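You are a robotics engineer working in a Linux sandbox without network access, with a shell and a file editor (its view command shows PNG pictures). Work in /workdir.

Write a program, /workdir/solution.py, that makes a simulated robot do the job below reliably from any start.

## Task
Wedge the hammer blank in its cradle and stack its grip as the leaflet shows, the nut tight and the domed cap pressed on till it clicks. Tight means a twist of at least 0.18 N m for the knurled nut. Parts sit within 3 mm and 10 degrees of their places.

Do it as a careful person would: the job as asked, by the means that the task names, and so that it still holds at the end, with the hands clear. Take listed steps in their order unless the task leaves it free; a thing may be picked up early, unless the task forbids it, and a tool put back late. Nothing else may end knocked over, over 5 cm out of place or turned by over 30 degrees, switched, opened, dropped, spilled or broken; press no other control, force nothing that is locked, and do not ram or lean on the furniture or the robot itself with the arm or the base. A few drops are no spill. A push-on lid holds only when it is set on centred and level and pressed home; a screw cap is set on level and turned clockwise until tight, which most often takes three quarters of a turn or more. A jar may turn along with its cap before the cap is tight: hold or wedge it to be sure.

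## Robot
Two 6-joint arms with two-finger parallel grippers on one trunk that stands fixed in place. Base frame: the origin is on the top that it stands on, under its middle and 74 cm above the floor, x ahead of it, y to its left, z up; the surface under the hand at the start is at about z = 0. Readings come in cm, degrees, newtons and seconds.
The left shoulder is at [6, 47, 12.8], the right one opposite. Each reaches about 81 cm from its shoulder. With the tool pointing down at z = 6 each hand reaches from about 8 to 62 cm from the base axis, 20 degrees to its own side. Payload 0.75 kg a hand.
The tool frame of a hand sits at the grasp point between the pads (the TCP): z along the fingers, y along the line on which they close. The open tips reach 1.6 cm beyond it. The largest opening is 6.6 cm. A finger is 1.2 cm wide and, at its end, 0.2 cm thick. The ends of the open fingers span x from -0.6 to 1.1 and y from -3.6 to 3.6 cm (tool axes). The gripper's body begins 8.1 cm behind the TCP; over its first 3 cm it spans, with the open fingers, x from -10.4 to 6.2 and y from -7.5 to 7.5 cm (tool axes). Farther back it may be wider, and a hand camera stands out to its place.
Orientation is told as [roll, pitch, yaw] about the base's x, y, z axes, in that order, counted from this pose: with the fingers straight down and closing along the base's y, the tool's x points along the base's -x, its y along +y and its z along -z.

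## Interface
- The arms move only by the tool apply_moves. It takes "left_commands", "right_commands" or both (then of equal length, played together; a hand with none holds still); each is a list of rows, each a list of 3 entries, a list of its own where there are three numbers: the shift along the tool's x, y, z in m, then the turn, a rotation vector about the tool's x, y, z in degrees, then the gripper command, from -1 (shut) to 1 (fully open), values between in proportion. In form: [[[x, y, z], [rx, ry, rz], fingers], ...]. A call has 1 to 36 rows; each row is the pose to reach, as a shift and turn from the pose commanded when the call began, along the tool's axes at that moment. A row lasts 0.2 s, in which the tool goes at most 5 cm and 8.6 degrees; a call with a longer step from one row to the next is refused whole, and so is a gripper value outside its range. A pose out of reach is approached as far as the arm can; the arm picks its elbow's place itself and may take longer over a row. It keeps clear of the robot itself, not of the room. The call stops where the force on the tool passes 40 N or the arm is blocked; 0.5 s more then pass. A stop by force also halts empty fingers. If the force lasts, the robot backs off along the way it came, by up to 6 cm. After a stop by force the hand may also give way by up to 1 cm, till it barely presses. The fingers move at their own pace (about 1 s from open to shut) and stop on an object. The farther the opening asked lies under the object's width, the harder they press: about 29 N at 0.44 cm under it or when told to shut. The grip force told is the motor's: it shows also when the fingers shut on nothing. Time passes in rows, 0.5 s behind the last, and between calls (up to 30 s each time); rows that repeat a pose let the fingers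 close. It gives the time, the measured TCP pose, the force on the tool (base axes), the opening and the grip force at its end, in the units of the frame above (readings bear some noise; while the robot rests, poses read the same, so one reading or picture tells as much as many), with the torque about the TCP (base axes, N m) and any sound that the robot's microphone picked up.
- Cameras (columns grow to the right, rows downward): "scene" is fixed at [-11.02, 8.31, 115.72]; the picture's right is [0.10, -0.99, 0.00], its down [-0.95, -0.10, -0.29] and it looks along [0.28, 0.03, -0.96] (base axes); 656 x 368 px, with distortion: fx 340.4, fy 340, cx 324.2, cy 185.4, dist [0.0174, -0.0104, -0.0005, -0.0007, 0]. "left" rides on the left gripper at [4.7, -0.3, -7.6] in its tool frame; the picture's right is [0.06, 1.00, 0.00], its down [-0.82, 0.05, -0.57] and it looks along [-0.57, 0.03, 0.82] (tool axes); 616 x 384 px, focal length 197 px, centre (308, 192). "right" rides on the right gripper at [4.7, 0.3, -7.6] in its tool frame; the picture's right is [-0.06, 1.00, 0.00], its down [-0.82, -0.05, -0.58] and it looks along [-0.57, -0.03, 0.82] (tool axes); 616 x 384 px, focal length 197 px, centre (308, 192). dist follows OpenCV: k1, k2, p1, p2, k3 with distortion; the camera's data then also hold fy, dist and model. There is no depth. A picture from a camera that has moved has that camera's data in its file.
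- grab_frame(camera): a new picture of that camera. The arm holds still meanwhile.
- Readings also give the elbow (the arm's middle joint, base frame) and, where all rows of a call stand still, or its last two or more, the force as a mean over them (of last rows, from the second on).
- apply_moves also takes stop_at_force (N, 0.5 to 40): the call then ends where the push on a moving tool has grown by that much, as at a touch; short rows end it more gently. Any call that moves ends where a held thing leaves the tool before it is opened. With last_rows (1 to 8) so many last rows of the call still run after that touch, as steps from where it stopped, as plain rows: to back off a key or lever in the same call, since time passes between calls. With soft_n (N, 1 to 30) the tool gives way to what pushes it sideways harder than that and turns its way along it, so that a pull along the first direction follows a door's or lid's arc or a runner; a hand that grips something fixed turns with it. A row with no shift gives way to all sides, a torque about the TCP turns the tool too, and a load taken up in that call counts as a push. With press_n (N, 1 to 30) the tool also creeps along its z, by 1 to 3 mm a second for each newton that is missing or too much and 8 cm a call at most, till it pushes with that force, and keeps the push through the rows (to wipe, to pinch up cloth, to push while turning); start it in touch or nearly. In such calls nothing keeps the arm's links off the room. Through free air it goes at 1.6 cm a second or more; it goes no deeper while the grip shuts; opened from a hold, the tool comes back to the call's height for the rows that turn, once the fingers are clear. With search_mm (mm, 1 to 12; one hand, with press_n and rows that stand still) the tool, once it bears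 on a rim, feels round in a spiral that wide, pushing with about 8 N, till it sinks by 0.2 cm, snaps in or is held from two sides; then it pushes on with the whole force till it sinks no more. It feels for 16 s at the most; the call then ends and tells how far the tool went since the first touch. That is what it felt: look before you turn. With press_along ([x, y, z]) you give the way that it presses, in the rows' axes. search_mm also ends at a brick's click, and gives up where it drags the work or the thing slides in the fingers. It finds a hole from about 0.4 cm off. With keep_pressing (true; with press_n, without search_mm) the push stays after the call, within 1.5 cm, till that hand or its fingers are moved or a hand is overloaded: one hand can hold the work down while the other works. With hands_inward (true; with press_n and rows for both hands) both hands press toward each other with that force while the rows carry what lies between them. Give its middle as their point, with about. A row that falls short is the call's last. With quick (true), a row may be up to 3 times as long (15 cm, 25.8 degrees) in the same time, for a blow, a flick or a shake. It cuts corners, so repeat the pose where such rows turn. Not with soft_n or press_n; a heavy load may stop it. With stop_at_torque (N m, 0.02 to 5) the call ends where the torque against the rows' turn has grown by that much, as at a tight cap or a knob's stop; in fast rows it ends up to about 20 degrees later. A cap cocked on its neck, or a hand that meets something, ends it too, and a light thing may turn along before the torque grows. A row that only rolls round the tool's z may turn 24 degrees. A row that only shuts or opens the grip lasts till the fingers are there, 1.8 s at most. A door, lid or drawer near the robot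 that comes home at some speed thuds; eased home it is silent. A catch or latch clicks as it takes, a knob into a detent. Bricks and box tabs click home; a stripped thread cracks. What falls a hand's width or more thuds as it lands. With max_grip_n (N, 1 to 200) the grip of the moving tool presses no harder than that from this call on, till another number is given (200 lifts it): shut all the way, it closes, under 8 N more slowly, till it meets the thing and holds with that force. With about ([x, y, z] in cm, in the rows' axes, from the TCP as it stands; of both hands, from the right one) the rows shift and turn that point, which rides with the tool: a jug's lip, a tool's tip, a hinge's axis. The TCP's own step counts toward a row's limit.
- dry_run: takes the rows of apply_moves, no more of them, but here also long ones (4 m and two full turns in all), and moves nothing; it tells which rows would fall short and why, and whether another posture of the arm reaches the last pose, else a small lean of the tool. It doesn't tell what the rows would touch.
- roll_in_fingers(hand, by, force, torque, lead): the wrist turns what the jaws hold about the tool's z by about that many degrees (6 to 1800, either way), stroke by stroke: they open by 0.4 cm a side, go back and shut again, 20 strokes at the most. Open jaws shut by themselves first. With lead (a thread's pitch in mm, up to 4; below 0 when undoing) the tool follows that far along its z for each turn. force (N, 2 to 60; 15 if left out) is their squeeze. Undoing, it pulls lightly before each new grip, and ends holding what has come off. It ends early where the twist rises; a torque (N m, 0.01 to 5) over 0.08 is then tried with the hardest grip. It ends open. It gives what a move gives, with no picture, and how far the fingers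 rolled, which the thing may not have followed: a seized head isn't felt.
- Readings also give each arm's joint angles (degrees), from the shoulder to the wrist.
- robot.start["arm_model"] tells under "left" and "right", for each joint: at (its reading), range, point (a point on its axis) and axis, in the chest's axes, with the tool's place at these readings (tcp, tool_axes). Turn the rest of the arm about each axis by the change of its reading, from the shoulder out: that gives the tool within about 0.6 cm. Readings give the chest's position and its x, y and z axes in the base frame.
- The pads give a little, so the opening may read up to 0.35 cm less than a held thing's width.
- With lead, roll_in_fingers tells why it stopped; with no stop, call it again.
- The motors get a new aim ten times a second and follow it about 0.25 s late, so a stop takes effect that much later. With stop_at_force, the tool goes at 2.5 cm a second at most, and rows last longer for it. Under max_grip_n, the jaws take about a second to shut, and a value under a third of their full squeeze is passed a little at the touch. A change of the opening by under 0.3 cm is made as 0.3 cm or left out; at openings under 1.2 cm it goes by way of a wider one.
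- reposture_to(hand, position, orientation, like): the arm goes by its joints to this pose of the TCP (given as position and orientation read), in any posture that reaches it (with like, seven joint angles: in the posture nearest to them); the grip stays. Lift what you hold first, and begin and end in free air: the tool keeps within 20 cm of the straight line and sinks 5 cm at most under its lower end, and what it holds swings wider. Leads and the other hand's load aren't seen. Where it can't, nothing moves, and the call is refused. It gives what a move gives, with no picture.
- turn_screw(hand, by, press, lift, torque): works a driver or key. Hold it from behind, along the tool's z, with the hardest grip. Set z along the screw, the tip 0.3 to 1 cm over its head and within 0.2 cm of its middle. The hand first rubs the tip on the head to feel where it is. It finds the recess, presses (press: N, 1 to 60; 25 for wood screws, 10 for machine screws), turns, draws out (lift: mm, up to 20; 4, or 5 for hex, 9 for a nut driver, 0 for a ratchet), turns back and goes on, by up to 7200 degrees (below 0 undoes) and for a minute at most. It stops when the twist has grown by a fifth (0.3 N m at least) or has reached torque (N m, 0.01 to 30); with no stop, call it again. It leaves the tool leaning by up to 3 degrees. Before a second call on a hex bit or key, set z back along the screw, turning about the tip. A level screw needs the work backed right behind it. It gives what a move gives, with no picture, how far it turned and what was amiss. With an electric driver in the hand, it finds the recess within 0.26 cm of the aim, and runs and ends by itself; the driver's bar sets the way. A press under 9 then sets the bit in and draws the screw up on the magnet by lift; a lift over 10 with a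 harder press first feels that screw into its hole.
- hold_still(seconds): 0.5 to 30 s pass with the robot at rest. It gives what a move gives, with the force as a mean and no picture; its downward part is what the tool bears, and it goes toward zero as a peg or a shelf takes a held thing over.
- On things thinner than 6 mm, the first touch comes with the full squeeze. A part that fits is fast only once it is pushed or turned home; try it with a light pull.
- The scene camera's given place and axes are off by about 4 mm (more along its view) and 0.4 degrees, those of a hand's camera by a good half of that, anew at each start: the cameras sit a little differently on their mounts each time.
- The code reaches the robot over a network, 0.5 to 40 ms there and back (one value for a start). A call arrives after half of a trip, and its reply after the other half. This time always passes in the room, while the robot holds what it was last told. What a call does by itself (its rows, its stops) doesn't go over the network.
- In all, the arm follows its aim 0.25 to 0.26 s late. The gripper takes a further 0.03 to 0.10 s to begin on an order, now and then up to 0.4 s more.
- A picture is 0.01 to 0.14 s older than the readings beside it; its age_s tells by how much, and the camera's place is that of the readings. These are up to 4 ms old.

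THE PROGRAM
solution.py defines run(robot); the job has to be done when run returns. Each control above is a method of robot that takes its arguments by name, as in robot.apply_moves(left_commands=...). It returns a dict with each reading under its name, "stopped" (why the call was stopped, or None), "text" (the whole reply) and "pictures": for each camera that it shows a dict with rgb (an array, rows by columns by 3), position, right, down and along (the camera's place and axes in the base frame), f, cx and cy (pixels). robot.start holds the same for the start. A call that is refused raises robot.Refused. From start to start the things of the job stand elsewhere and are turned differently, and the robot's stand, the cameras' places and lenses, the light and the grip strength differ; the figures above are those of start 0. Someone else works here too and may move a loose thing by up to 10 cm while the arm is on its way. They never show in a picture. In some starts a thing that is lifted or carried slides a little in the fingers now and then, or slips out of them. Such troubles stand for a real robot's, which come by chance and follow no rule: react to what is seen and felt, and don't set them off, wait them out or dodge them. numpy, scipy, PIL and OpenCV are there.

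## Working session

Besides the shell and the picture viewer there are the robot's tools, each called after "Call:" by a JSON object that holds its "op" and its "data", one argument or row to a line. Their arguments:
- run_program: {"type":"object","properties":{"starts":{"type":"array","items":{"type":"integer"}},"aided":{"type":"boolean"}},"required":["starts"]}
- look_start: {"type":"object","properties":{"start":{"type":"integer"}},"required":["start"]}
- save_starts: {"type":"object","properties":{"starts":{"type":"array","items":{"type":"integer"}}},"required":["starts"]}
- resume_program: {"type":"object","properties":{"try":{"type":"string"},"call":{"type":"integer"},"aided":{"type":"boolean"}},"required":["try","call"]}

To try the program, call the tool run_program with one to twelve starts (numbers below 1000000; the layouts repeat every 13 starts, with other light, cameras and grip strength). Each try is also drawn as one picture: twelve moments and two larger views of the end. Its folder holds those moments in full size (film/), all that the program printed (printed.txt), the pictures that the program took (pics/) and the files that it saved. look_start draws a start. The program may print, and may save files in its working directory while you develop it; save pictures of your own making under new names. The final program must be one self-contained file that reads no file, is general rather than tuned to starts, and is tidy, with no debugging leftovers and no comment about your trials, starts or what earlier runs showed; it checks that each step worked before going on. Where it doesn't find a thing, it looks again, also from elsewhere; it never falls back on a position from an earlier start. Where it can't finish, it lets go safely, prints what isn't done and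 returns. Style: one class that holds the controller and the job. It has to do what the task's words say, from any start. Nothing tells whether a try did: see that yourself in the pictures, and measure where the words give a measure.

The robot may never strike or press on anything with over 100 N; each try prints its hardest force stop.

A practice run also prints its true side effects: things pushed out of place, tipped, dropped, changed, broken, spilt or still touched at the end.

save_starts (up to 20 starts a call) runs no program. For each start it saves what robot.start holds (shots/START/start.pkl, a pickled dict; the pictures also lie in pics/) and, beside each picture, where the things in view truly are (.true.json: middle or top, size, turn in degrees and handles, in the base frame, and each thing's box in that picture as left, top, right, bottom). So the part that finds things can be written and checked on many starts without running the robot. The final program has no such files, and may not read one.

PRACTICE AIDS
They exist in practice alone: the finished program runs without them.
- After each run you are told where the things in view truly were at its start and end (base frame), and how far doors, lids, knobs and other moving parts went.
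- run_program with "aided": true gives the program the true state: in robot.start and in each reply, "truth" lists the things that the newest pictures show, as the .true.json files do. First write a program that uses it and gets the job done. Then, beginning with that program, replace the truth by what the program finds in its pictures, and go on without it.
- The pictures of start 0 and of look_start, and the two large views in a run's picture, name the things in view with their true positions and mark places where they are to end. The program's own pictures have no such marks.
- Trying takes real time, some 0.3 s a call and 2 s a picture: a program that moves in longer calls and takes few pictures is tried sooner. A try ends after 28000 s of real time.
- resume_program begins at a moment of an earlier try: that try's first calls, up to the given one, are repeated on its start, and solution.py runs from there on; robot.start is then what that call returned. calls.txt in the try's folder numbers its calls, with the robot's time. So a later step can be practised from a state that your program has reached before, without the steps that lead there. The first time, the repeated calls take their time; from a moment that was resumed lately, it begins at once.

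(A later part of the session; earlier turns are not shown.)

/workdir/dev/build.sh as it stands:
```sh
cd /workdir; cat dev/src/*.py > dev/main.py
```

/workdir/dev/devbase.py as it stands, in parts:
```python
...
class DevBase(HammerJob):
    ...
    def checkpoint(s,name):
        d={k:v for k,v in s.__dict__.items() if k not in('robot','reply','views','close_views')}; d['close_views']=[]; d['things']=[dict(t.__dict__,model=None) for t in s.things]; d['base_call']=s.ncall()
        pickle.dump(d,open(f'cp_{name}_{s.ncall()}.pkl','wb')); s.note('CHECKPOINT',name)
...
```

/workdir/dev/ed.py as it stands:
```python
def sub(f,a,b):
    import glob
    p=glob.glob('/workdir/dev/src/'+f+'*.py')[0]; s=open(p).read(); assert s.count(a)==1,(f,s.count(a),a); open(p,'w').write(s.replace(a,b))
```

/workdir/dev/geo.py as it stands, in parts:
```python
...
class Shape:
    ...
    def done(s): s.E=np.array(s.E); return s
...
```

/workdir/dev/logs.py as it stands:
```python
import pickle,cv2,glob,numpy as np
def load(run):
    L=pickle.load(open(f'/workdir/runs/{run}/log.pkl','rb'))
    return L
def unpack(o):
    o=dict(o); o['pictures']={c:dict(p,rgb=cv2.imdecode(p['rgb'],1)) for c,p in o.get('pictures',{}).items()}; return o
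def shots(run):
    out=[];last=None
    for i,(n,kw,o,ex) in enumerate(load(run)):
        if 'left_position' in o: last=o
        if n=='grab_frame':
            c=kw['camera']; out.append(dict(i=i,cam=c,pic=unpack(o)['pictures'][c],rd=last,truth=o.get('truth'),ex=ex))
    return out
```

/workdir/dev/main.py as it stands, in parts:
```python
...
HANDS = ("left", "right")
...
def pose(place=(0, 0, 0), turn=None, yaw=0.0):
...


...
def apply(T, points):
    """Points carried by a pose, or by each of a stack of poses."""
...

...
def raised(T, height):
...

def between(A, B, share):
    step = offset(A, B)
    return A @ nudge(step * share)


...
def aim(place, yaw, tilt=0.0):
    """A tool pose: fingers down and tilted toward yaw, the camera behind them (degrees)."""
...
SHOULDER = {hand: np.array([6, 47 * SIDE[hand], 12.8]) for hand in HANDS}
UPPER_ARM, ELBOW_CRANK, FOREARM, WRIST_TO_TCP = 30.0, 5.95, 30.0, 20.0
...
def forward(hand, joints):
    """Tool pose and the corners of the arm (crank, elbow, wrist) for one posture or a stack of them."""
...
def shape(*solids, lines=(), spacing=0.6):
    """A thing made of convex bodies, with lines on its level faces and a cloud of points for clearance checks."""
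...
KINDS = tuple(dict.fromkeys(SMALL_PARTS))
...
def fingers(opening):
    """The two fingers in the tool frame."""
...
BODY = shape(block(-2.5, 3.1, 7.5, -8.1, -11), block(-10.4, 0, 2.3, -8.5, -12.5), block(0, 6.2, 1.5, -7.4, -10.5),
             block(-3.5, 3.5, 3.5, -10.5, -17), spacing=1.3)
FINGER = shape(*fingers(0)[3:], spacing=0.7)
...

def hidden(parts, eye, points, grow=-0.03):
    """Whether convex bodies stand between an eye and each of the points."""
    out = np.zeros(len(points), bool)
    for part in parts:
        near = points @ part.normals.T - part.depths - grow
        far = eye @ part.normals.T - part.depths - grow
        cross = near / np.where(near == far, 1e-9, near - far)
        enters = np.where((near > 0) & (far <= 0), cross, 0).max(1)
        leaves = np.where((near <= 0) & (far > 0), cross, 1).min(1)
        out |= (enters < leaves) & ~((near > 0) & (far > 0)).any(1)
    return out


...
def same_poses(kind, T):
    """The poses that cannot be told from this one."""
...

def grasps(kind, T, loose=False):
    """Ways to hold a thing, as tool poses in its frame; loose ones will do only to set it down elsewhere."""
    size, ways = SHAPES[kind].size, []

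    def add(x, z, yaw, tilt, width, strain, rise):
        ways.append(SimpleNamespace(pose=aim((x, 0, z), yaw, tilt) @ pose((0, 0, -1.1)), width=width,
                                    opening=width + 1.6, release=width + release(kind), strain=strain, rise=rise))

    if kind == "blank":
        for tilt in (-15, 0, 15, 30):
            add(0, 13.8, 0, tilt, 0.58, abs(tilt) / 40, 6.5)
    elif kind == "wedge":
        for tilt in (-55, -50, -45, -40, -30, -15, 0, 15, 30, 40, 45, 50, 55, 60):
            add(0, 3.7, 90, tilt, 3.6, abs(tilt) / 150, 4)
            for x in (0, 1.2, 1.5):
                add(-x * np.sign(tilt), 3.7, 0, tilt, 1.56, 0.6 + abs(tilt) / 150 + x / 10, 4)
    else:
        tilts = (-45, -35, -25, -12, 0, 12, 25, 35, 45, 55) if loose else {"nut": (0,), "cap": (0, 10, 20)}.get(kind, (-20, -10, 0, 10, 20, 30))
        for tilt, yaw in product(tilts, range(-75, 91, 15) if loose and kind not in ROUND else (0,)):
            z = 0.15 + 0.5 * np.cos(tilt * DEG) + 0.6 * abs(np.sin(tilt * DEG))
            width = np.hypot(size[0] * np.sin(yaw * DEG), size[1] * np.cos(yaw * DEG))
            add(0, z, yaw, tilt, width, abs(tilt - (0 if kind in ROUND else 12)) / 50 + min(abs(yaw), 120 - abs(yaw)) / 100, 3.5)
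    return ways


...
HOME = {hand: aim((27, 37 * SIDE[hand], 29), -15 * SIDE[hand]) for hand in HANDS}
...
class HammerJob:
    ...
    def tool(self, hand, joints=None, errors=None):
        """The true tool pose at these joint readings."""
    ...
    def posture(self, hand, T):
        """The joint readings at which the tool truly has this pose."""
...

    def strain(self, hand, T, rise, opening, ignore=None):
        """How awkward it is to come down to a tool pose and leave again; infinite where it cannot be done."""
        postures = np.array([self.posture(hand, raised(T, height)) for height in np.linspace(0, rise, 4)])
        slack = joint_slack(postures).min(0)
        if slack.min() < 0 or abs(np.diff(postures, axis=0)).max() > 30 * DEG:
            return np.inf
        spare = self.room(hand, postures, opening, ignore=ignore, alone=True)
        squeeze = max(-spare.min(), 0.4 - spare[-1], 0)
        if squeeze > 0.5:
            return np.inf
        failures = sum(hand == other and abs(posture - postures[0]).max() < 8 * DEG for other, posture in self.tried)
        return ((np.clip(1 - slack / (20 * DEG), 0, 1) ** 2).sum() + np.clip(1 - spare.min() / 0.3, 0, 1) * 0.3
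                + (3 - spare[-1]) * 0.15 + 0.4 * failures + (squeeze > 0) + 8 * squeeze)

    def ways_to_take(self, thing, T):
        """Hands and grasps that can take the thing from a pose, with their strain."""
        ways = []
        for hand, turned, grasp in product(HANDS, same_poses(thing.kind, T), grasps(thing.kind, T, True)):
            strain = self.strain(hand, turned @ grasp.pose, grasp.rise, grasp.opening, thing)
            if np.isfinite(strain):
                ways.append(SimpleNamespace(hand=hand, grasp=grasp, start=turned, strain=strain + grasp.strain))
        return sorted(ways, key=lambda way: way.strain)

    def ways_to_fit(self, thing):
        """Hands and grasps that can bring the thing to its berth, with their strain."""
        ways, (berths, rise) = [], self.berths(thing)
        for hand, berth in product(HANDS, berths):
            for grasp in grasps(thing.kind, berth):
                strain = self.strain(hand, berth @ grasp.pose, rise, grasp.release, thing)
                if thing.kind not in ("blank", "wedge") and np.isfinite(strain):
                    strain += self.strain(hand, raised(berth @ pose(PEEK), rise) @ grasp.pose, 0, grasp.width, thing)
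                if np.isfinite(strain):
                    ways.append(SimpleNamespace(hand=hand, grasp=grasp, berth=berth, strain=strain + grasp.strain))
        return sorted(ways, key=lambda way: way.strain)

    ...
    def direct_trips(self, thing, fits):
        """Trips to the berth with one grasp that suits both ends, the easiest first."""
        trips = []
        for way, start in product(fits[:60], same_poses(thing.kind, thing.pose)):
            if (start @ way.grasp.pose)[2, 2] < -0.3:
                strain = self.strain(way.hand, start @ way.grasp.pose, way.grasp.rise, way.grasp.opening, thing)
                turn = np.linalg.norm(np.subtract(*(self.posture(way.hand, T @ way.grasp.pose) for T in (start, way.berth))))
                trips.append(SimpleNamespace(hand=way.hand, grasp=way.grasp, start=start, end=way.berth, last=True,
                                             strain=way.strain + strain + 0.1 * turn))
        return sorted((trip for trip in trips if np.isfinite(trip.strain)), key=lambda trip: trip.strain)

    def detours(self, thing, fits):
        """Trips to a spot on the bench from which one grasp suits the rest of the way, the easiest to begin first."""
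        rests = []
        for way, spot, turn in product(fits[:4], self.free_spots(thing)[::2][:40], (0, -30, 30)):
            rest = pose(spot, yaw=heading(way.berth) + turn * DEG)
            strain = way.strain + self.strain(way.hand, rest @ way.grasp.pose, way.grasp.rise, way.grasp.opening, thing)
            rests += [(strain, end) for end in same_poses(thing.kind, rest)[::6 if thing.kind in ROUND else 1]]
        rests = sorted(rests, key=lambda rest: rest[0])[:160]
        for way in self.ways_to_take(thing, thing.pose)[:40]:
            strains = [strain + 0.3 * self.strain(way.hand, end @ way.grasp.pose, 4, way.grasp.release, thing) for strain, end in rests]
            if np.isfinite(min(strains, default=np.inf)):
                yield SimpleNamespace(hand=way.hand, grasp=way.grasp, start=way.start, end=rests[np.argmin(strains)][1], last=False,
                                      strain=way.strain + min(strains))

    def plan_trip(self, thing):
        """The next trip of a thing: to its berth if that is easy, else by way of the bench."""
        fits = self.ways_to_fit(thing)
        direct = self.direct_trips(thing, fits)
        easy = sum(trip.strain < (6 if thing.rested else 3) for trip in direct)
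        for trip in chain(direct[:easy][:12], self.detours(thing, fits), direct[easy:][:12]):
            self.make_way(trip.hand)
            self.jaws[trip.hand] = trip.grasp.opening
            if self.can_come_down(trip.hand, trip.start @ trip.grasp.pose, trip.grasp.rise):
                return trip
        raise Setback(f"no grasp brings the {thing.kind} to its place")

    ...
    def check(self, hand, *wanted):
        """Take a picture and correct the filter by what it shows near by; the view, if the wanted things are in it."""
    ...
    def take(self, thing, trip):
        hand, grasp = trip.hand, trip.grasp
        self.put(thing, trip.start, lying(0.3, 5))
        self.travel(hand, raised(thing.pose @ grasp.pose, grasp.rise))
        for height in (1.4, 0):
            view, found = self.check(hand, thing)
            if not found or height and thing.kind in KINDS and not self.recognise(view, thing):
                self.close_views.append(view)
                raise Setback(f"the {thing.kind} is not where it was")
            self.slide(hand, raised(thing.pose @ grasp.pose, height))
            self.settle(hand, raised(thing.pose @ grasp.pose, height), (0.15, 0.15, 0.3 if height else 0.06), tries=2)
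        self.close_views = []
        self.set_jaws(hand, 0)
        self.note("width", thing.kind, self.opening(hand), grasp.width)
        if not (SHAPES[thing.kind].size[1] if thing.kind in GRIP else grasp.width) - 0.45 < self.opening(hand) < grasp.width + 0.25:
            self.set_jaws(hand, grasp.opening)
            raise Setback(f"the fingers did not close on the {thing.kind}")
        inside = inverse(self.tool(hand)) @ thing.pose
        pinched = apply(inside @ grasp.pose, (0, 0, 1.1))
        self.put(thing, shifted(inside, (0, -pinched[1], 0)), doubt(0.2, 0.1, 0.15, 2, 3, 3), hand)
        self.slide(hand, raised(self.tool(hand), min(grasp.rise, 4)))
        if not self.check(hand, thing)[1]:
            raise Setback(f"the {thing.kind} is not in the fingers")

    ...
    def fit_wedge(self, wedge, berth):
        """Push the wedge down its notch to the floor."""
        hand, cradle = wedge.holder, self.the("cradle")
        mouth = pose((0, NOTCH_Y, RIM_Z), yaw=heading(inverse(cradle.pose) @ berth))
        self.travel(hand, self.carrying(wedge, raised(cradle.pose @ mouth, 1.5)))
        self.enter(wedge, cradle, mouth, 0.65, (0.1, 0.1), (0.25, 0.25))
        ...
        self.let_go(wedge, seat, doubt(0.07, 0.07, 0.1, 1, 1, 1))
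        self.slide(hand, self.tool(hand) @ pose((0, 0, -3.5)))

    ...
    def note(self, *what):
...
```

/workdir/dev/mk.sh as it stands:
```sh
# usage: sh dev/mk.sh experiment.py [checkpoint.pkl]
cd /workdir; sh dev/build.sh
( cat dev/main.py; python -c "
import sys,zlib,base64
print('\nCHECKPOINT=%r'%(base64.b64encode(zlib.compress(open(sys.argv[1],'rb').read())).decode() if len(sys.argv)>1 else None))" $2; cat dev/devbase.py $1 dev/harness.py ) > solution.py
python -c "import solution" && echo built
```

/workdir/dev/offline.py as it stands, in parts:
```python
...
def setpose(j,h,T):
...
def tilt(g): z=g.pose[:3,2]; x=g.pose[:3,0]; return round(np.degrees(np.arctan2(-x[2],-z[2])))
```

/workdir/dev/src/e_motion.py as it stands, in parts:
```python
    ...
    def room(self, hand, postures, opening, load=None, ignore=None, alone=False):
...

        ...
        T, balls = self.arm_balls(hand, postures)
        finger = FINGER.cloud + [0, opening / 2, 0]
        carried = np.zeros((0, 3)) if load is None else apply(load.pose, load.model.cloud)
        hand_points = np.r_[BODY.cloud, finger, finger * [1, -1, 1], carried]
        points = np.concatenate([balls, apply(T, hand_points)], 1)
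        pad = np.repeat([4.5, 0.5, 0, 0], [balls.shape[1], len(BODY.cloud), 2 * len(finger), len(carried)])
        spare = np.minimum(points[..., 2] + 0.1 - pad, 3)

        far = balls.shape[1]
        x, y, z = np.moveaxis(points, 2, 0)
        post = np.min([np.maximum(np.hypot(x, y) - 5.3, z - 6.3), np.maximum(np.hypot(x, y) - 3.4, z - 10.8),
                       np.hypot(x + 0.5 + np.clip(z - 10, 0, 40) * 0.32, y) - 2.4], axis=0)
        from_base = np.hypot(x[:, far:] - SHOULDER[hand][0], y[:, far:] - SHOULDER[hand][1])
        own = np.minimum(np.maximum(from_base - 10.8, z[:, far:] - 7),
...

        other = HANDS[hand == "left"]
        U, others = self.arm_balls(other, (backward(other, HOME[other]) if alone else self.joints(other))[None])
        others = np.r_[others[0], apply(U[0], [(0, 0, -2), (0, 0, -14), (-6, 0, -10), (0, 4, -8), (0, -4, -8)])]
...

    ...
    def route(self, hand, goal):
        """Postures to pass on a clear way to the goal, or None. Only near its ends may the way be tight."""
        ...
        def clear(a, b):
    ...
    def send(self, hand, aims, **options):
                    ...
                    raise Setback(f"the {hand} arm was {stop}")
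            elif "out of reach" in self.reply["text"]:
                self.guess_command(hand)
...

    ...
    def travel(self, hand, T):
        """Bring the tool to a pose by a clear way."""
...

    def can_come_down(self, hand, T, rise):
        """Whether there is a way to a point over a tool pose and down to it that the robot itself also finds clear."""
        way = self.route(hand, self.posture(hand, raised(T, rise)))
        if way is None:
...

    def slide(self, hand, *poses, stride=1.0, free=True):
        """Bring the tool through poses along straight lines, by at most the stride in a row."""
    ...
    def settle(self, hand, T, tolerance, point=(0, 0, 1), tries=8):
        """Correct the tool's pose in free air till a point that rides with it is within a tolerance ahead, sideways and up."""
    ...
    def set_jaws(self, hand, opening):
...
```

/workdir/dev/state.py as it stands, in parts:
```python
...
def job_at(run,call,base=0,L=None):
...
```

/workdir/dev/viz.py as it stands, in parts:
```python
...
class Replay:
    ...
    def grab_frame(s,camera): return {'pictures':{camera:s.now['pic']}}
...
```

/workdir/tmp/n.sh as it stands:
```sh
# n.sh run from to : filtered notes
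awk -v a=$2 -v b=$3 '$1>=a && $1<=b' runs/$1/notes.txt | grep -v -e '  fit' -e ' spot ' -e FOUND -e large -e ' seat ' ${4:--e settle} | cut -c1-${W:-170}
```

```bash
cd /workdir && cp -r dev/src tmp/src_030 && python - <<'E'
import sys; sys.path.insert(0,'/workdir/dev')
from ed import sub
sub('a_','''def between(A, B, share):''','''def backed(T, distance):
    """A tool pose drawn back along its fingers."""
    return T @ pose((0, 0, -distance))


def between(A, B, share):''')
sub('a_','''def hidden(parts, eye''','''def from_post(points):
    """How far points lie from the camera post."""
    x, y, z = np.moveaxis(points, -1, 0)
    return np.min([np.maximum(np.hypot(x, y) - 5.1, z - 6.3), np.maximum(np.hypot(x, y) - 3.1, z - 10.5),
                   np.hypot(x + 0.5 + np.clip(z - 10, 0, 40) * 0.32, y) - 2.2], axis=0)


def from_own_arm(hand, postures, points):
    """How far points that ride with the tool lie from what the robot keeps them off by its readings: post, base and upper arm."""
    T, (crank, _, _) = forward(hand, postures)
    points = apply(T, points)
    around, upper = points - SHOULDER[hand], (crank - SHOULDER[hand])[:, None] / UPPER_ARM
    radius, z = np.hypot(around[..., 0], around[..., 1]), points[..., 2]
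    along = np.clip((around * upper).sum(2, keepdims=True), 0, UPPER_ARM)
    return np.min([from_post(points), np.maximum(radius - 11.6, abs(z - 6) - 3), np.maximum(radius - 6.5, z - 16),
                   np.linalg.norm(around - along * upper, axis=2) - 4.8], axis=0)


def hidden(parts, eye''')
sub('a_','''pose=aim((x, 0, z), yaw, tilt) @ pose((0, 0, -1.1)), width=width,''','''pose=backed(aim((x, 0, z), yaw, tilt), 1.1), width=width,''')
s=open('dev/src/e_motion.py').read()
a=s.index("        finger = FINGER.cloud + [0, opening / 2, 0]"); b=s.index("        other = HANDS[hand == \"left\"]\n        U, others")
s=s[:a]+'''        finger = FINGER.cloud + [0, opening / 2, 0]
        gripper = np.r_[BODY.cloud, finger, finger * [1, -1, 1]]
        carried = np.zeros((0, 3)) if load is None else apply(load.pose, load.model.cloud)
        points = np.concatenate([balls, apply(T, np.r_[gripper, carried])], 1)
        pad = np.repeat([4.5, 0.5, 0, 0], [balls.shape[1], len(BODY.cloud), 2 * len(finger), len(carried)])

        x, y, z = np.moveaxis(points, 2, 0)
        foot = np.maximum(np.hypot(x - SHOULDER[hand][0], y - SHOULDER[hand][1]) - 10.5, z - 3)
        fixed = np.min([z + 0.1, foot, from_post(points), 59.5 - abs(y), np.maximum(43 - x, np.minimum(z - 11, 54 - x))], axis=0)
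        spare = np.minimum((fixed - pad).min(1), from_own_arm(hand, postures, gripper).min(1)).clip(None, 3)

'''+s[b:]
open('dev/src/e_motion.py','w').write(s)
sub('e_','''            elif "out of reach" in self.reply["text"]:''','''            elif f" {len(batch)} (row" in self.reply["text"].partition("out of reach")[2]:''')
sub('e_','''    def can_come_down(self, hand, T, rise):
        """Whether there is a way to a point over a tool pose and down to it that the robot itself also finds clear."""
        way = self.route(hand, self.posture(hand, raised(T, rise)))''','''    def can_approach(self, hand, T, distance):
        """Whether there is a way to a tool pose, along the fingers at last, that the robot itself also finds clear."""
        way = self.route(hand, self.posture(hand, backed(T, distance)))''')
sub('f_','''    def strain(self, hand, T, rise, opening, ignore=None):
        """How awkward it is to come down to a tool pose and leave again; infinite where it cannot be done."""
        postures = np.array([self.posture(hand, raised(T, height)) for height in np.linspace(0, rise, 4)])''','''    def strain(self, hand, T, rise, opening, ignore=None, off=raised):
        """How awkward it is to come to a tool pose and go off again so far; infinite where it cannot be done."""
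        postures = np.array([self.posture(hand, off(T, distance)) for distance in np.linspace(0, rise, 4)])''')
sub('f_','''strain = self.strain(hand, turned @ grasp.pose, grasp.rise, grasp.opening, thing)''','''strain = self.take_strain(hand, thing, turned, grasp)''')
sub('f_','''strain = self.strain(way.hand, start @ way.grasp.pose, way.grasp.rise, way.grasp.opening, thing)''','''strain = self.take_strain(way.hand, thing, start, way.grasp)''')
sub('f_','''self.strain(way.hand, rest @ way.grasp.pose, way.grasp.rise, way.grasp.opening, thing)''','''self.take_strain(way.hand, thing, rest, way.grasp)''')
sub('f_','''    def ways_to_take(self, thing, T):
        """Hands and grasps that can take the thing from a pose, with their strain."""
        ways = []
        for hand, turned, grasp in product(HANDS, same_poses(thing.kind, T), grasps(thing.kind, T, True)):''','''    def take_strain(self, hand, thing, T, grasp):
        return self.strain(hand, T @ grasp.pose, grasp.rise, grasp.opening, thing, backed)

    def ways_to_take(self, thing):
        """Hands and grasps that can take the thing from where it lies, with their strain."""
        ways = []
        for hand, turned, grasp in product(HANDS, same_poses(thing.kind, thing.pose), grasps(thing.kind, True)):''')
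sub('f_','''self.ways_to_take(thing, thing.pose)[:40]''','''self.ways_to_take(thing)[:40]''')
sub('f_','''for grasp in grasps(thing.kind, berth):''','''for grasp in grasps(thing.kind):''')
sub('a_','''def grasps(kind, T, loose=False):''','''@cache
def grasps(kind, loose=False):''')
sub('f_','''            self.jaws[trip.hand] = trip.grasp.opening
            if self.can_come_down(''','''            if self.jaws[trip.hand] != trip.grasp.opening:
                self.set_jaws(trip.hand, trip.grasp.opening)
            if self.can_approach(''')
sub('g_','''        self.travel(hand, raised(thing.pose @ grasp.pose, grasp.rise))
        for height in (1.4, 0):
            view, found = self.check(hand, thing)
            if not found or height and thing.kind in KINDS''','''        self.travel(hand, backed(thing.pose @ grasp.pose, grasp.rise))
        for left in (1.4, 0):
            view, found = self.check(hand, thing)
            if not found or left and thing.kind in KINDS''')
sub('g_','''            self.slide(hand, raised(thing.pose @ grasp.pose, height))
            self.settle(hand, raised(thing.pose @ grasp.pose, height), (0.15, 0.15, 0.3 if height else 0.06), tries=2)''','''            self.slide(hand, backed(thing.pose @ grasp.pose, left))
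            self.settle(hand, backed(thing.pose @ grasp.pose, left), (0.15, 0.15, 0.3 if left else 0.06), tries=2)''')
sub('g_','''self.slide(hand, raised(self.tool(hand), min(grasp.rise, 4)))''','''self.slide(hand, raised(backed(self.tool(hand), 3), 0.7))''')
sub('h_','''self.slide(hand, self.tool(hand) @ pose((0, 0, -3.5)))''','''self.slide(hand, backed(self.tool(hand), 3.5))''')
E
sh dev/build.sh; cat tmp/t12.py; cat dev/offline.py | head -40
```

```text
import sys;sys.path.insert(0,'dev')
from offline import *
for s in map(int,sys.argv[1:]):
    j=layout(s); t0=time.time(); out=[]
    for h in HANDS: setpose(j,h,HOME[h])
    for k in ('blank',)+SMALL_PARTS:
        th=next((t for t in j.things if t.kind==k and not t.placed),None)
        if th is None: out.append(k+'?'); continue
        txt=k[:3]
        for _ in range(3):
            try: tr=j.plan_trip(th)
            except Setback as e: txt+=' FAIL(%d fits,%d takes)'%(len(j.ways_to_fit(th)),len(j.ways_to_take(th,th.pose))); th.pose=j.berths(th)[0][0]; break
            txt+=' %s%d/%.1f'%(tr.hand[0].upper(),tilt(tr.grasp),tr.strain); th.pose=tr.end
            if k=='wedge' and tr.last: txt+=' w%.1f '%tr.grasp.width+str((j.posture(tr.hand,tr.end@tr.grasp.pose)/DEG).round())
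            if tr.last: break
        if k not in('blank','wedge'): th.pose=j.seat(k)
        th.placed=True; out.append(txt)
        if k in RINGS: j.stack+=(k,); j.the('blank').model=blank(j.stack); j.forget(th)
    print(s,'%.0fs'%(time.time()-t0),' | '.join(out),flush=True)
import sys;sys.path.insert(0,'/workdir/dev')
from viz import *
import pickle,json,glob,time
PX={0:((70,86),(281,87),(303,106),(401,130),(234,176)),1:((132,81),(342,78),(380,116),(480,109),(283,183)),2:((82,103),(293,95),(340,114),(439,128),(267,181)),3:((112,71),(328,73),(383,130),(473,90),(287,176)),4:((78,93),(288,89),(333,91),(428,65),(268,170)),5:((120,62),(330,97),(354,107),(448,139),(288,178)),6:((112,100),(320,122),(348,88),(445,110),(291,177)),7:((122,68),(333,85),(393,97),(487,63),(291,173)),8:((105,101),(315,106),(347,129),(447,126),(264,201)),9:((70,64),(283,66),(303,69),(404,64),(236,177)),10:((103,124),(313,122),(332,118),(432,123),(288,175)),11:((72,83),(284,62),(302,76),(403,65),(256,177)),12:((124,71),(336,73),(363,100),(460,120),(283,172))}
def truth_pose(t):
    k=NAME[t['name']]; c=np.array(t['centre'],float); y=t['yaw']*DEG
    if k in CARDS: return pose((c[0],c[1],0),yaw=y+np.pi/2)@pose((-9.65,0,0))
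    return pose((c[0],c[1],0),yaw=y)
def layout(s,cls=HammerJob):
    class R: start=pickle.load(open(f'/workdir/shots/{s}/start.pkl','rb'))
    j=cls(R); P=[55-np.array(p[::-1])/5 for p in PX[s%13]]
    for k,a,b in (('leaflet',P[0],P[1]),('chart',P[2],P[3])):
        d=a-b; j.add_thing(k,pose((*(a+b)/2,0),yaw=np.arctan2(d[1],d[0])-np.pi/2),lying(.1,1))
    j.add_thing('cradle',pose((P[4][0]-1.2,P[4][1],0),yaw=-np.pi/2),lying(.1,1))
    T={}
    for f in glob.glob(f'/workdir/shots/{s}/pics/*.true.json'):
        for t in json.load(open(f))['things']: T[(t['name'],tuple(t['centre']))]=t
    for t in T.values():
        if NAME.get(t['name']) not in (None,)+CARDS: j.add_thing(NAME[t['name']],truth_pose(t),lying(.1,1))
    return j
def setpose(j,h,T):
    j.reply=dict(j.reply); j.reply[h+'_position']=T[:3,3]; j.reply[h+'_orientation']=Rotation.from_matrix(T[:3,:3]@about_y(np.pi).T).as_euler('xyz',degrees=True)
def tilt(g): z=g.pose[:3,2]; x=g.pose[:3,0]; return round(np.degrees(np.arctan2(-x[2],-z[2])))
```

```bash
cd /workdir && cat >> dev/offline.py <<'E'
def stub(j):
    class R:
        Refused=RuntimeError
        def dry_run(s,**k): return {'text':'ok'}
    j.robot=R()
    def sj(h,o): j.jaws[h]=o; j.reply=dict(j.reply); j.reply[h+'_grip_width']=o
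    j.set_jaws=sj; j.make_way=lambda h: setpose(j,HANDS[h=='left'],HOME[HANDS[h=='left']])
    return j
E
sed -i 's/j=layout(s);/j=stub(layout(s));/; s/ways_to_take(th,th.pose)/ways_to_take(th)/; s/th.pose=tr.end$/th.pose=tr.end; th.rested=True/' tmp/t12.py
cat > tmp/t73.py <<'E'
import sys;sys.path.insert(0,'dev')
from offline import *
from state import job_at
for run,call,kind in (('030_start47',81,'guard'),('030_start47',140,'guard'),('028_start48',310,'fiber'),('028_start50',130,'guard'),('028_start51',130,'guard')):
    j=stub(job_at(run,call)); t0=time.time()
    for h in HANDS: setpose(j,h,HOME[h])
    for th in [t for t in j.things if t.kind==kind]:
        W=j.ways_to_take(th)
        print(run,th.pose[:3,3].round(1),len(W),[(w.hand[0],tilt(w.grasp),round(w.grasp.width,1),float(round(w.strain,1))) for w in W[:6]],'%.1fs'%(time.time()-t0))
        try: tr=j.plan_trip(th); print('   trip',tr.hand,tilt(tr.grasp),tr.last,tr.strain,tr.end[:3,3],'%.1fs'%(time.time()-t0))
        except Setback as e: print('   ',e,'%.1fs'%(time.time()-t0))
E
python tmp/t73.py & python tmp/t12.py 0 1 2 3 4 5; wait
```

```text
0 10s bla L0/0.1 | wed L55/2.1 w1.6 [ -54.    6.  142. -118.   33.  145.] | gua R20/0.9 | hor L10/0.6 | fib R20/0.9 | lea L20/1.2 | lea R20/0.9 | bon L10/0.7 | lea R20/1.1 | lea L10/0.7 | fib L20/1.5 | hor R20/1.1 | pom L10/0.7 | nut L0/0.8 | cap R20/1.3
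1 11s bla L0/0.1 | wed R-45/1.6 w3.6 [58. 45. 66. 37. 96. 53.] | gua R-20/2.4 | hor R10/0.7 | fib R10/0.8 | lea L10/0.7 | lea R0/1.0 | bon L10/0.8 | lea R10/0.9 | lea L20/0.8 | fib L20/1.4 | hor R-20/2.4 | pom L10/1.0 | nut R0/0.8 | cap R10/1.5
030_start47 [  1.  -34.6   0. ] 12 [('r', -35, np.float64(3.8), 1.8), ('r', -35, np.float64(3.9), 1.8), ('r', -25, np.float64(3.8), 1.9), ('r', -25, np.float64(3.9), 3.3), ('r', -45, np.float64(3.9), 3.3), ('r', -45, np.float64(3.5), 3.4)] 0.5s
   trip right -35 False 2.34269576993071 [ 22. -15.   0.] 2.6s
030_start47 [  0.9 -34.6  -0. ] 10 [('r', -35, np.float64(3.9), 1.7), ('r', -35, np.float64(3.8), 1.8), ('r', -25, np.float64(3.8), 1.9), ('r', -25, np.float64(3.9), 1.9), ('r', -45, np.float64(3.9), 3.3), ('r', -45, np.float64(3.8), 3.5)] 0.4s
   trip right -35 False 2.196098664258116 [ 22. -15.   0.] 2.7s
028_start48 [18.8 46.4  0. ] 14 [('l', -35, np.float64(3.2), 1.5), ('l', -25, np.float64(3.2), 1.6), ('l', -35, np.float64(3.2), 1.7), ('l', -25, np.float64(3.2), 1.7), ('l', -35, np.float64(3.2), 1.9), ('l', -45, np.float64(3.2), 3.2)] 0.4s
   trip left -35 False 2.097072412294309 [ 4. 18.  0.] 2.7s
028_start50 [ 6.4  1.6 -0. ] 3 [('l', -25, np.float64(3.3), 4.3), ('l', 25, np.float64(3.3), 4.8), ('l', 12, np.float64(3.1), 5.8)] 1.8s
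   trip left -25 False 4.803730653777956 [ 7. 18.  0.] 7.8s
028_start51 [ 5.3 -3.3  0. ] 16 [('r', 35, np.float64(3.5), 1.3), ('r', -25, np.float64(3.5), 1.6), ('r', 45, np.float64(3.5), 1.7), ('r', -35, np.float64(3.5), 1.8), ('r', -25, np.float64(3.8), 1.8), ('l', -25, np.float64(3.5), 1.9)] 1.6s
   trip right 35 False 1.8392260982611168 [  7. -12.   0.] 5.4s
2 15s bla L0/0.1 | wed R-40/1.0 w3.6 [61. 49. 55. 34. 97. 59.] | gua R30/2.0 | hor L20/0.8 | fib R10/0.6 | lea L10/0.7 | lea R10/0.7 | bon L-20/2.3 | lea R10/0.9 | lea L10/0.6 | fib L0/1.0 | hor R10/0.7 | pom L-20/2.2 | nut L0/0.9 | cap R0/0.9
3 20s bla L0/0.2 | wed R0/0.6 R-40/0.7 w3.6 [58. 42. 68. 33. 94. 53.] | gua R20/0.8 | hor L10/0.7 | fib R0/0.8 | lea R30/1.3 | lea R10/0.7 | bon L10/0.8 | lea R-35/1.9 R10/0.7 | lea L10/0.6 | fib L-35/2.0 L10/0.7 | hor R10/0.7 | pom L10/0.6 | nut R0/0.8 | cap R0/0.8
4 9s bla L0/0.1 | wed R-40/1.2 w3.6 [ 59.  52.  50.  34. 100.  58.] | gua R-20/2.4 | hor L10/0.7 | fib R10/0.7 | lea L10/0.8 | lea R10/0.9 | bon L-20/2.0 | lea R30/1.5 | lea L20/0.7 | fib L10/2.1 | hor R10/0.6 | pom L10/0.9 | nut R0/1.0 | cap R0/1.0
5 12s bla L0/0.1 | wed R-40/0.7 w3.6 [58. 42. 69. 33. 93. 52.] | gua R20/1.5 | hor L10/1.6 | fib R0/0.9 | lea L10/0.7 | lea R10/0.7 | bon L10/0.6 | lea R-20/2.4 | lea L20/0.8 | fib L-20/2.6 | hor R10/0.9 | pom L10/1.7 | nut R0/0.8 | cap R0/0.8
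```

```bash
cd /workdir && ls runs/028_start50/*.pkl runs/028_start51/*.pkl runs/030_start47/cp_02*; ls runs/028_start48/cp_1*; cat dev/e19.py; (python tmp/t12.py 6 7 8 9 & python tmp/t12.py 10 11 12; wait)
```

```text
runs/028_start50/cp_00blank_27.pkl
runs/028_start50/cp_01wedge_46.pkl
runs/028_start50/cp_02guard_109.pkl
runs/028_start50/cp_02guard_135.pkl
runs/028_start50/cp_02guard_161.pkl
runs/028_start50/cp_02guard_187.pkl
runs/028_start50/cp_02guard_213.pkl
runs/028_start50/cp_02guard_239.pkl
runs/028_start50/cp_02guard_68.pkl
runs/028_start50/log.pkl
runs/028_start51/cp_00blank_27.pkl
runs/028_start51/cp_01wedge_48.pkl
runs/028_start51/cp_02guard_111.pkl
runs/028_start51/cp_02guard_137.pkl
runs/028_start51/cp_02guard_163.pkl
runs/028_start51/cp_02guard_189.pkl
runs/028_start51/cp_02guard_215.pkl
runs/028_start51/cp_02guard_241.pkl
runs/028_start51/cp_02guard_72.pkl
runs/028_start51/log.pkl
runs/030_start47/cp_02guard_138.pkl
runs/030_start47/cp_02guard_178.pkl
runs/030_start47/cp_02guard_232.pkl
runs/030_start47/cp_02guard_286.pkl
runs/030_start47/cp_02guard_340.pkl
runs/030_start47/cp_02guard_395.pkl
runs/030_start47/cp_02guard_81.pkl
runs/028_start48/cp_10fiber_283.pkl
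runs/028_start48/cp_10fiber_310.pkl
runs/028_start48/cp_10fiber_352.pkl
runs/028_start48/cp_10fiber_394.pkl
class Dev(DevBase):
    def step(s):
        if s.todo[0]=='horn': raise SystemError('enough')
        super().step()
    def main(s):
        try: s.run()
        except SystemError: pass
        s.retire(); s.note('END',s.todo); s.robot.grab_frame(camera='scene')
6 14s bla L0/0.1 | wed R-40/2.6 w1.6 [ 63.   9. 125.  62.  19.  98.] | gua R30/2.0 | hor R12/1.1 L10/0.6 | fib R0/0.8 | lea L10/0.9 | lea R10/0.8 | bon L10/0.7 | lea R-20/2.1 | lea L10/0.7 | fib L-25/1.6 L10/0.7 | hor R10/0.7 | pom L10/0.8 | nut? | cap R0/0.8
10 15s bla L0/0.4 | wed R0/2.0 R55/1.9 w1.6 [  60.   12.  132.  120.   28. -142.] | gua R-25/1.8 R10/0.6 | hor R10/0.6 | fib R10/0.9 | lea L20/1.0 | lea R10/0.6 | bon L10/0.7 | lea R20/1.1 | lea L10/0.8 | fib L10/0.9 | hor R-20/2.0 | pom L10/1.0 | nut R0/0.8 | cap R0/1.0
7 9s bla L0/0.2 | wed R55/2.0 w1.6 [  59.   12.  133.  119.   29. -141.] | gua R-20/1.9 | hor L10/0.7 | fib R10/0.6 | lea L10/0.8 | lea R0/0.9 | bone? | lea R20/1.0 | lea L10/0.7 | fiber? | hor R-20/2.1 | pom L10/0.7 | nut R0/0.8 | cap R0/0.8
11 15s bla L0/0.2 | wed L-55/2.2 w1.6 [ -59.   10.  135. -121.   29.  -37.] | gua R10/0.9 | hor L20/0.7 | fib R10/0.7 | lea L10/0.6 | lea R10/0.7 | bon L10/0.7 | lea R10/0.8 | lea L20/0.9 | fib L-35/1.7 L10/0.7 | hor R10/1.3 | pom L10/0.8 | nut R12/1.0 L0/0.8 | cap R10/1.1
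8 17s bla L0/0.2 | wed R-40/0.9 w3.6 [65. 46. 61. 36. 92. 60.] | gua R-25/1.9 L10/0.6 | hor L20/0.8 | fib L10/0.7 | lea L-25/1.3 L10/0.6 | lea R10/0.7 | bon L10/0.8 | lea R10/1.0 | lea L10/0.8 | fib L20/2.1 | hor R20/0.9 | pom L-10/2.6 | nut R0/0.9 | cap R0/1.0
12 12s bla L0/0.1 | wed R-45/1.2 w3.6 [56. 47. 61. 36. 99. 53.] | gua R20/1.0 | hor R10/0.7 | fib R10/0.6 | lea L10/1.2 | lea R10/0.6 | bon L10/0.8 | lea R20/1.9 | lea L10/0.8 | fib L10/1.0 | hor R-20/2.6 | pom L-20/2.1 | nut R0/0.8 | cap R0/0.8
9 13s bla L0/0.1 | wed R60/2.1 w1.6 [  67.   25.  114.  129.   25. -143.] | gua R-20/2.9 | hor L10/0.6 | fib R20/0.8 | lea L20/1.1 | lea L10/0.7 | bon L30/2.1 | lea R20/1.6 | lea L10/0.6 | fib L-35/2.1 L10/0.7 | hor R30/1.1 | pom L10/0.6 | nut L0/0.8 | cap R20/1.2
```

```bash
cd /workdir && cat > dev/one.py <<'E'
class Dev(DevBase):
    def step(s):
        if len(s.todo)<s.left0: raise SystemError('enough')
        super().step()
    def main(s):
        s.left0=len(s.todo); survey=s.survey
        def once(): s.survey=survey
        s.survey=once
        try: s.run()
        except SystemError: pass
        s.note('END',s.todo); s.robot.grab_frame(camera='scene')
E
sh dev/mk.sh dev/one.py runs/028_start50/cp_02guard_109.pkl
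```

```text
built
```

Call:
{"op": "resume_program", "data": {
  "try": "028_start50",
  "call": 109,
  "aided": true
}}

```text
start 50: the program ran to its end; ended at 253 s after 0 calls; force stops 0; side effects: none; picture: runs/033_start50/film.png
truly, at the start (base frame, cm): forged hammer blank middle [33.3, 28.1, 9.4], turned -118.0 degrees; oak wedge middle [28.8, -3.5, 2.3], turned -109.0 degrees; horn spacer middle [6.1, 9.1, 0.5], turned -110.0 degrees; fiber spacer middle [27.0, -13.9, 0.4], turned -91.0 degrees; leather washer middle [25.9, 24.7, 0.6], turned -70.0 degrees; leather washer middle [13.1, -14.9, 0.6], turned -95.0 degrees; bone ring middle [-3.1, 21.5, 0.6], turned -69.0 degrees; leather washer middle [24.1, -22.6, 0.6], turned -69.0 degrees; leather washer middle [22.7, 13.6, 0.6], turned -133.0 degrees; fiber spacer middle [3.2, 34.7, 0.4], turned -91.0 degrees; horn spacer middle [8.0, -23.6, 0.5], turned -69.0 degrees; steel pommel middle [22.0, 32.4, 0.5], turned -92.0 degrees; knurled nut middle [20.1, -12.6, 0.6], turned -92.0 degrees; domed cap middle [25.5, -28.9, 0.8], turned -59.0 degrees; mug middle [49.0, -44.5, 4.8], turned -99.0 degrees; leaflet middle [49.7, 18.9, 13.3], turned -85.0 degrees
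truly, at the end (base frame, cm): forged hammer blank middle [18.0, 3.0, 10.2], turned -90.0 degrees; oak wedge middle [20.1, 3.0, 3.1], turned -90.0 degrees; brass guard middle [6.2, 1.6, 0.4], turned 57.0 degrees; horn spacer middle [6.1, 9.1, 0.5], turned -110.0 degrees; fiber spacer middle [27.0, -13.9, 0.4], turned -91.0 degrees; leather washer middle [25.9, 24.7, 0.6], turned -70.0 degrees; leather washer middle [13.1, -14.9, 0.6], turned -95.0 degrees; bone ring middle [-3.1, 21.5, 0.6], turned -69.0 degrees; leather washer middle [24.1, -22.6, 0.6], turned -69.0 degrees; leather washer middle [22.7, 13.6, 0.6], turned -133.0 degrees; fiber spacer middle [3.2, 34.7, 0.4], turned -91.0 degrees; horn spacer middle [8.0, -23.6, 0.5], turned -69.0 degrees; steel pommel middle [22.0, 32.4, 0.5], turned -92.0 degrees; knurled nut middle [20.1, -12.6, 0.6], turned -92.0 degrees; domed cap middle [25.5, -28.9, 0.8], turned -59.0 degrees; mug middle [49.0, -44.5, 4.8], turned -99.0 degrees
CRASH _pickle.PicklingError: Can't pickle <class '<run_path>.Dev'>: import of module '<run_path>' failed
calls 0 real 0 cpu 1
```

```bash
cd /workdir && sh tmp/n.sh $(ls runs | tail -1) 0 999; sh dev/mk.sh dev/one.py runs/030_start47/cp_02guard_81.pkl
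```

```text
built
```

Call:
{"op": "resume_program", "data": {
  "try": "030_start47",
  "call": 81,
  "aided": true
}}

```text
start 47: the program ran to its end; ended at 154 s after 0 calls; force stops 0; side effects: none; picture: runs/034_start47/film.png
truly, at the start (base frame, cm): forged hammer blank middle [25.5, 27.1, 9.4], turned -64.0 degrees; oak wedge middle [19.1, -13.4, 2.3], turned -57.0 degrees; brass guard middle [0.4, -34.7, 0.4], turned -140.0 degrees; horn spacer middle [3.1, 9.6, 0.5], turned -92.0 degrees; fiber spacer middle [6.6, -12.3, 0.4], turned -94.0 degrees; leather washer middle [-2.2, 33.1, 0.6], turned -116.0 degrees; leather washer middle [9.7, -18.9, 0.6], turned -78.0 degrees; bone ring middle [-4.5, 23.6, 0.6], turned -79.0 degrees; leather washer middle [17.8, -25.1, 0.6], turned -82.0 degrees; leather washer middle [10.0, 16.0, 0.6], turned -80.0 degrees; fiber spacer middle [14.4, 33.2, 0.4], turned -83.0 degrees; horn spacer middle [-3.3, -11.7, 0.5], turned -71.0 degrees; steel pommel middle [9.5, 28.9, 0.5], turned -93.0 degrees; knurled nut middle [13.2, -13.3, 0.6], turned -77.0 degrees; domed cap middle [23.9, -21.9, 0.8], turned -102.0 degrees; mug middle [44.0, -44.5, 4.8], turned -99.0 degrees
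truly, at the end (base frame, cm): forged hammer blank middle [13.0, 3.0, 10.2], turned -90.0 degrees; oak wedge middle [15.1, 3.0, 3.1], turned -90.0 degrees; brass guard middle [0.4, -34.7, 0.4], turned -140.0 degrees; horn spacer middle [3.1, 9.6, 0.5], turned -92.0 degrees; fiber spacer middle [6.6, -12.3, 0.4], turned -94.0 degrees; leather washer middle [-2.2, 33.1, 0.6], turned -116.0 degrees; leather washer middle [9.7, -18.9, 0.6], turned -78.0 degrees; bone ring middle [-4.5, 23.6, 0.6], turned -79.0 degrees; leather washer middle [17.8, -25.1, 0.6], turned -82.0 degrees; leather washer middle [10.0, 16.0, 0.6], turned -80.0 degrees; fiber spacer middle [14.4, 33.2, 0.4], turned -83.0 degrees; horn spacer middle [-3.3, -11.7, 0.5], turned -71.0 degrees; steel pommel middle [9.5, 28.9, 0.5], turned -93.0 degrees; knurled nut middle [13.2, -13.3, 0.6], turned -77.0 degrees; domed cap middle [23.9, -21.9, 0.8], turned -102.0 degrees; leaflet middle [44.3, 12.8, 13.3], turned -91.0 degrees
CRASH _pickle.PicklingError: Can't pickle <class '<run_path>.Dev'>: import of module '<run_path>' failed
calls 0 real 0 cpu 1
```

```bash
cd /workdir && sh tmp/n.sh $(ls runs | tail -1) 0 999
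```

```text
(no output)
```

```bash
cd /workdir && sed -i "s/if k not in('robot','reply','views','close_views')/if k not in('robot','reply','views','close_views','survey','left0')/" dev/devbase.py && sh dev/mk.sh dev/one.py runs/028_start50/cp_02guard_109.pkl
```

```text
built
```

Call:
{"op": "resume_program", "data": {
  "try": "028_start50",
  "call": 109,
  "aided": true
}}

```text
start 50: the program ran to its end; ended at 805 s after 185 calls; force stops 0; side effects: none; picture: runs/035_start50/film.png
truly, at the start (base frame, cm): forged hammer blank middle [33.3, 28.1, 9.4], turned -118.0 degrees; oak wedge middle [28.8, -3.5, 2.3], turned -109.0 degrees; horn spacer middle [6.1, 9.1, 0.5], turned -110.0 degrees; fiber spacer middle [27.0, -13.9, 0.4], turned -91.0 degrees; leather washer middle [25.9, 24.7, 0.6], turned -70.0 degrees; leather washer middle [13.1, -14.9, 0.6], turned -95.0 degrees; bone ring middle [-3.1, 21.5, 0.6], turned -69.0 degrees; leather washer middle [24.1, -22.6, 0.6], turned -69.0 degrees; leather washer middle [22.7, 13.6, 0.6], turned -133.0 degrees; fiber spacer middle [3.2, 34.7, 0.4], turned -91.0 degrees; horn spacer middle [8.0, -23.6, 0.5], turned -69.0 degrees; steel pommel middle [22.0, 32.4, 0.5], turned -92.0 degrees; knurled nut middle [20.1, -12.6, 0.6], turned -92.0 degrees; domed cap middle [25.5, -28.9, 0.8], turned -59.0 degrees; mug middle [49.0, -44.5, 4.8], turned -99.0 degrees; leaflet middle [49.7, 18.9, 13.3], turned -85.0 degrees
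truly, at the end (base frame, cm): forged hammer blank middle [18.0, 3.0, 10.2], turned -90.0 degrees; oak wedge middle [20.1, 3.0, 3.1], turned -90.0 degrees; brass guard middle [6.2, 1.6, 0.4], turned 57.0 degrees; horn spacer middle [6.1, 9.1, 0.5], turned -110.0 degrees; fiber spacer middle [27.0, -13.9, 0.4], turned -91.0 degrees; leather washer middle [25.9, 24.7, 0.6], turned -70.0 degrees; leather washer middle [13.1, -14.9, 0.6], turned -95.0 degrees; bone ring middle [-3.1, 21.5, 0.6], turned -69.0 degrees; leather washer middle [24.1, -22.6, 0.6], turned -69.0 degrees; leather washer middle [22.7, 13.6, 0.6], turned -133.0 degrees; fiber spacer middle [3.2, 34.7, 0.4], turned -91.0 degrees; horn spacer middle [8.0, -23.6, 0.5], turned -69.0 degrees; steel pommel middle [22.0, 32.4, 0.5], turned -92.0 degrees; knurled nut middle [20.1, -12.6, 0.6], turned -92.0 degrees; domed cap middle [25.5, -28.9, 0.8], turned -59.0 degrees; leaflet middle [49.7, 18.9, 13.3], turned -85.0 degrees
Setback: no grasp brings the guard to its place.
Setback: the left arm has no clear way.
Setback: no grasp brings the guard to its place.
Setback: no grasp brings the guard to its place.
Setback: the right arm has no clear way.
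Setback: no grasp brings the guard to its place.
Setback: the fingers did not close on the guard.
The right hand stays where it is: the right arm has no clear way.
Not done: fitting guard, horn, fiber, leather, leather, bone, leather, leather, fiber, horn, pommel, nut, cap.
calls 185 real 672 cpu 218
```

```bash
cd /workdir && sh tmp/n.sh $(ls runs | tail -1) 0 999; sh dev/mk.sh dev/one.py runs/030_start47/cp_02guard_81.pkl
```

```text
109 252s CHECKPOINT 02guard
112 273s SETBACK no grasp brings the guard to its place
138 335s CHECKPOINT 02guard
140 352s trip guard left False 3.44
140 352s SETBACK the left arm has no clear way
166 414s CHECKPOINT 02guard
169 452s SETBACK no grasp brings the guard to its place
195 511s CHECKPOINT 02guard
195 511s SETBACK no grasp brings the guard to its place
221 578s CHECKPOINT 02guard
224 602s trip guard right False 6.58
224 602s SETBACK the right arm has no clear way
250 666s CHECKPOINT 02guard
253 705s SETBACK no grasp brings the guard to its place
279 762s CHECKPOINT 02guard
281 778s trip guard right False 6.90
284 792s recognise guard 5.37 [ 0.35  5.37 -2.9  -3.26 -0.58 -1.18 -1.87  2.2   0.16]
290 799s width guard 0.00 3.94
291 801s SETBACK the fingers did not close on the guard
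293 803s END ['guard', 'horn', 'fiber', 'leather', 'leather', 'bone', 'leather', 'leather', 'fiber', 'horn', 'pommel', 'nut', 'cap']
built
```

Call:
{"op": "resume_program", "data": {
  "try": "030_start47",
  "call": 81,
  "aided": true
}}

```text
start 47: the program ran to its end; ended at 220 s after 42 calls; force stops 0; side effects: none; picture: runs/036_start47/film.png
truly, at the start (base frame, cm): forged hammer blank middle [25.5, 27.1, 9.4], turned -64.0 degrees; oak wedge middle [19.1, -13.4, 2.3], turned -57.0 degrees; brass guard middle [0.4, -34.7, 0.4], turned -140.0 degrees; horn spacer middle [3.1, 9.6, 0.5], turned -92.0 degrees; fiber spacer middle [6.6, -12.3, 0.4], turned -94.0 degrees; leather washer middle [-2.2, 33.1, 0.6], turned -116.0 degrees; leather washer middle [9.7, -18.9, 0.6], turned -78.0 degrees; bone ring middle [-4.5, 23.6, 0.6], turned -79.0 degrees; leather washer middle [17.8, -25.1, 0.6], turned -82.0 degrees; leather washer middle [10.0, 16.0, 0.6], turned -80.0 degrees; fiber spacer middle [14.4, 33.2, 0.4], turned -83.0 degrees; horn spacer middle [-3.3, -11.7, 0.5], turned -71.0 degrees; steel pommel middle [9.5, 28.9, 0.5], turned -93.0 degrees; knurled nut middle [13.2, -13.3, 0.6], turned -77.0 degrees; domed cap middle [23.9, -21.9, 0.8], turned -102.0 degrees; mug middle [44.0, -44.5, 4.8], turned -99.0 degrees
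truly, at the end (base frame, cm): forged hammer blank middle [13.0, 3.1, 10.2], turned -90.0 degrees; oak wedge middle [15.1, 3.0, 3.1], turned -90.0 degrees; brass guard middle [13.1, 3.1, 6.7], turned -89.0 degrees; horn spacer middle [3.1, 9.6, 0.5], turned -92.0 degrees; fiber spacer middle [6.6, -12.3, 0.4], turned -94.0 degrees; leather washer middle [-2.2, 33.1, 0.6], turned -116.0 degrees; leather washer middle [9.7, -18.9, 0.6], turned -78.0 degrees; bone ring middle [-4.5, 23.6, 0.6], turned -79.0 degrees; leather washer middle [17.8, -25.1, 0.6], turned -82.0 degrees; leather washer middle [10.0, 16.0, 0.6], turned -80.0 degrees; fiber spacer middle [14.4, 33.2, 0.4], turned -83.0 degrees; horn spacer middle [-3.3, -11.7, 0.5], turned -71.0 degrees; steel pommel middle [9.5, 28.9, 0.5], turned -93.0 degrees; knurled nut middle [13.2, -13.3, 0.6], turned -77.0 degrees; domed cap middle [23.9, -21.9, 0.8], turned -102.0 degrees; leaflet middle [44.3, 12.8, 13.3], turned -91.0 degrees
calls 42 real 81 cpu 6
```

```bash
cd /workdir && sh tmp/n.sh $(ls runs | tail -1) 0 999
```

```text
81 154s CHECKPOINT 02guard
83 158s trip guard right False 2.34
85 166s recognise guard 6.31 [-0.44  6.31 -3.91 -3.56 -1.59 -2.37 -0.79  2.52 -4.88]
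91 173s width guard 3.76 3.77
101 187s trip guard right True 0.60
103 191s recognise guard 5.81 [-1.45  5.81 -4.22 -3.77 -2.17 -1.46 -0.78  1.23 -5.69]
107 196s width guard 2.90 3.00
116 209s ready [0.04 0.01 0.74]
117 211s down [-0.09 -0.06 -0.56]
118 213s deep [ 0.11  0.06 -0.92]
119 216s lowered 0.15
122 220s confirm guard True [-0.05  0.01  0.1 ] [([13.1, 3.1, 6.7], -89.0, [4.0, 3.0, 0.8])]
122 220s END ['horn', 'fiber', 'leather', 'leather', 'bone', 'leather', 'leather', 'fiber', 'horn', 'pommel', 'nut', 'cap']
```

```bash
cd /workdir && cat dev/pics.py | head -30; ls runs/035_start50/pics | tail -12; python - <<'E'
import sys;sys.path.insert(0,'dev')
from viz import *
L=load('035_start50'); ims=[]
for i,(n,kw,o,ex) in enumerate(L):
    if n=='dry_run': print(i+109,o.get('text',o)[:200])
    if n=='grab_frame' and i+109 in (283,284,286,287,288,289,273,274,275,276):
        p=list(unpack(o)['pictures'].values())[0]; ims.append(p['rgb'][...,::-1])
print(len(ims))
ims=ims[-4:]
cv2.imwrite('tmp/a.png',np.vstack([np.hstack(ims[:2]),np.hstack(ims[2:4])]))
E
```

```text
# usage: pics.py run cols scale crop(x0,x1,y0,y1|all) calls...   overlays the job's belief right after the picture
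import sys;sys.path.insert(0,'/workdir/dev')
from viz import *
run,cols,sc,crop=sys.argv[1],int(sys.argv[2]),float(sys.argv[3]),sys.argv[4]
L=load(run); out=[]
import os,re
base=int(os.environ.get('BASE',0))
want=[]
for a in sys.argv[5:]:
    if '-' in a: p,q=map(int,a.split('-')); want+=[i for i in range(p,q+1) if i-base<len(L) and L[i-base][0]=='grab_frame']
    else: want.append(int(a))
for c in want:
    i=c-base; n,kw,o,ex=L[i]; h=kw['camera']; rd=next(L[k][2] for k in range(i,-1,-1) if 'left_position' in L[k][2])
    ex=L[min(i+1,len(L)-1)][3]
    j=HammerJob.__new__(HammerJob); j.reply=rd; j.errors=ex['errors']; j.mount=ex['mount']; j.covariance=np.zeros((36,36)); j.last_look={h:np.zeros(6)}
    j.things=[SimpleNamespace(kind=k,pose=T,holder=hd,built=b,placed=b,model=blank(ex.get('stack',())) if k=='blank' else SHAPES[k]) for k,T,hd,b in ex['things']] if not os.environ.get('RAW') else []
    class R:
        @staticmethod
        def grab_frame(camera): return unpack(o)
    j.robot=R; im=overlay(j,HammerJob.look(j,h),sc)
    if crop!='all': x0,x1,y0,y1=[int(float(v)*sc) for v in crop.split(',')]; im=im[y0:y1,x0:x1].copy()
    cv2.putText(im,str(c),(3,16),0,.6,(0,255,0),2); out.append(im)
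mont(out,'/workdir/tmp/a.png',cols,1)
317_left.json
317_left.png
319_left.json
319_left.png
321_left.json
321_left.png
328_right.json
328_right.png
330_right.json
330_right.png
338_scene.json
338_scene.png
112 left hand would fall short: row 24, 25, 26, 27, 28 (row 24: the arm would meet the robot's body; short by 0.6 cm and 0.0 degrees; no clear posture reaches the last pose from here; it does with the too
140 every row is in reach
224 every row is in reach
281 every row is in reach
4
```

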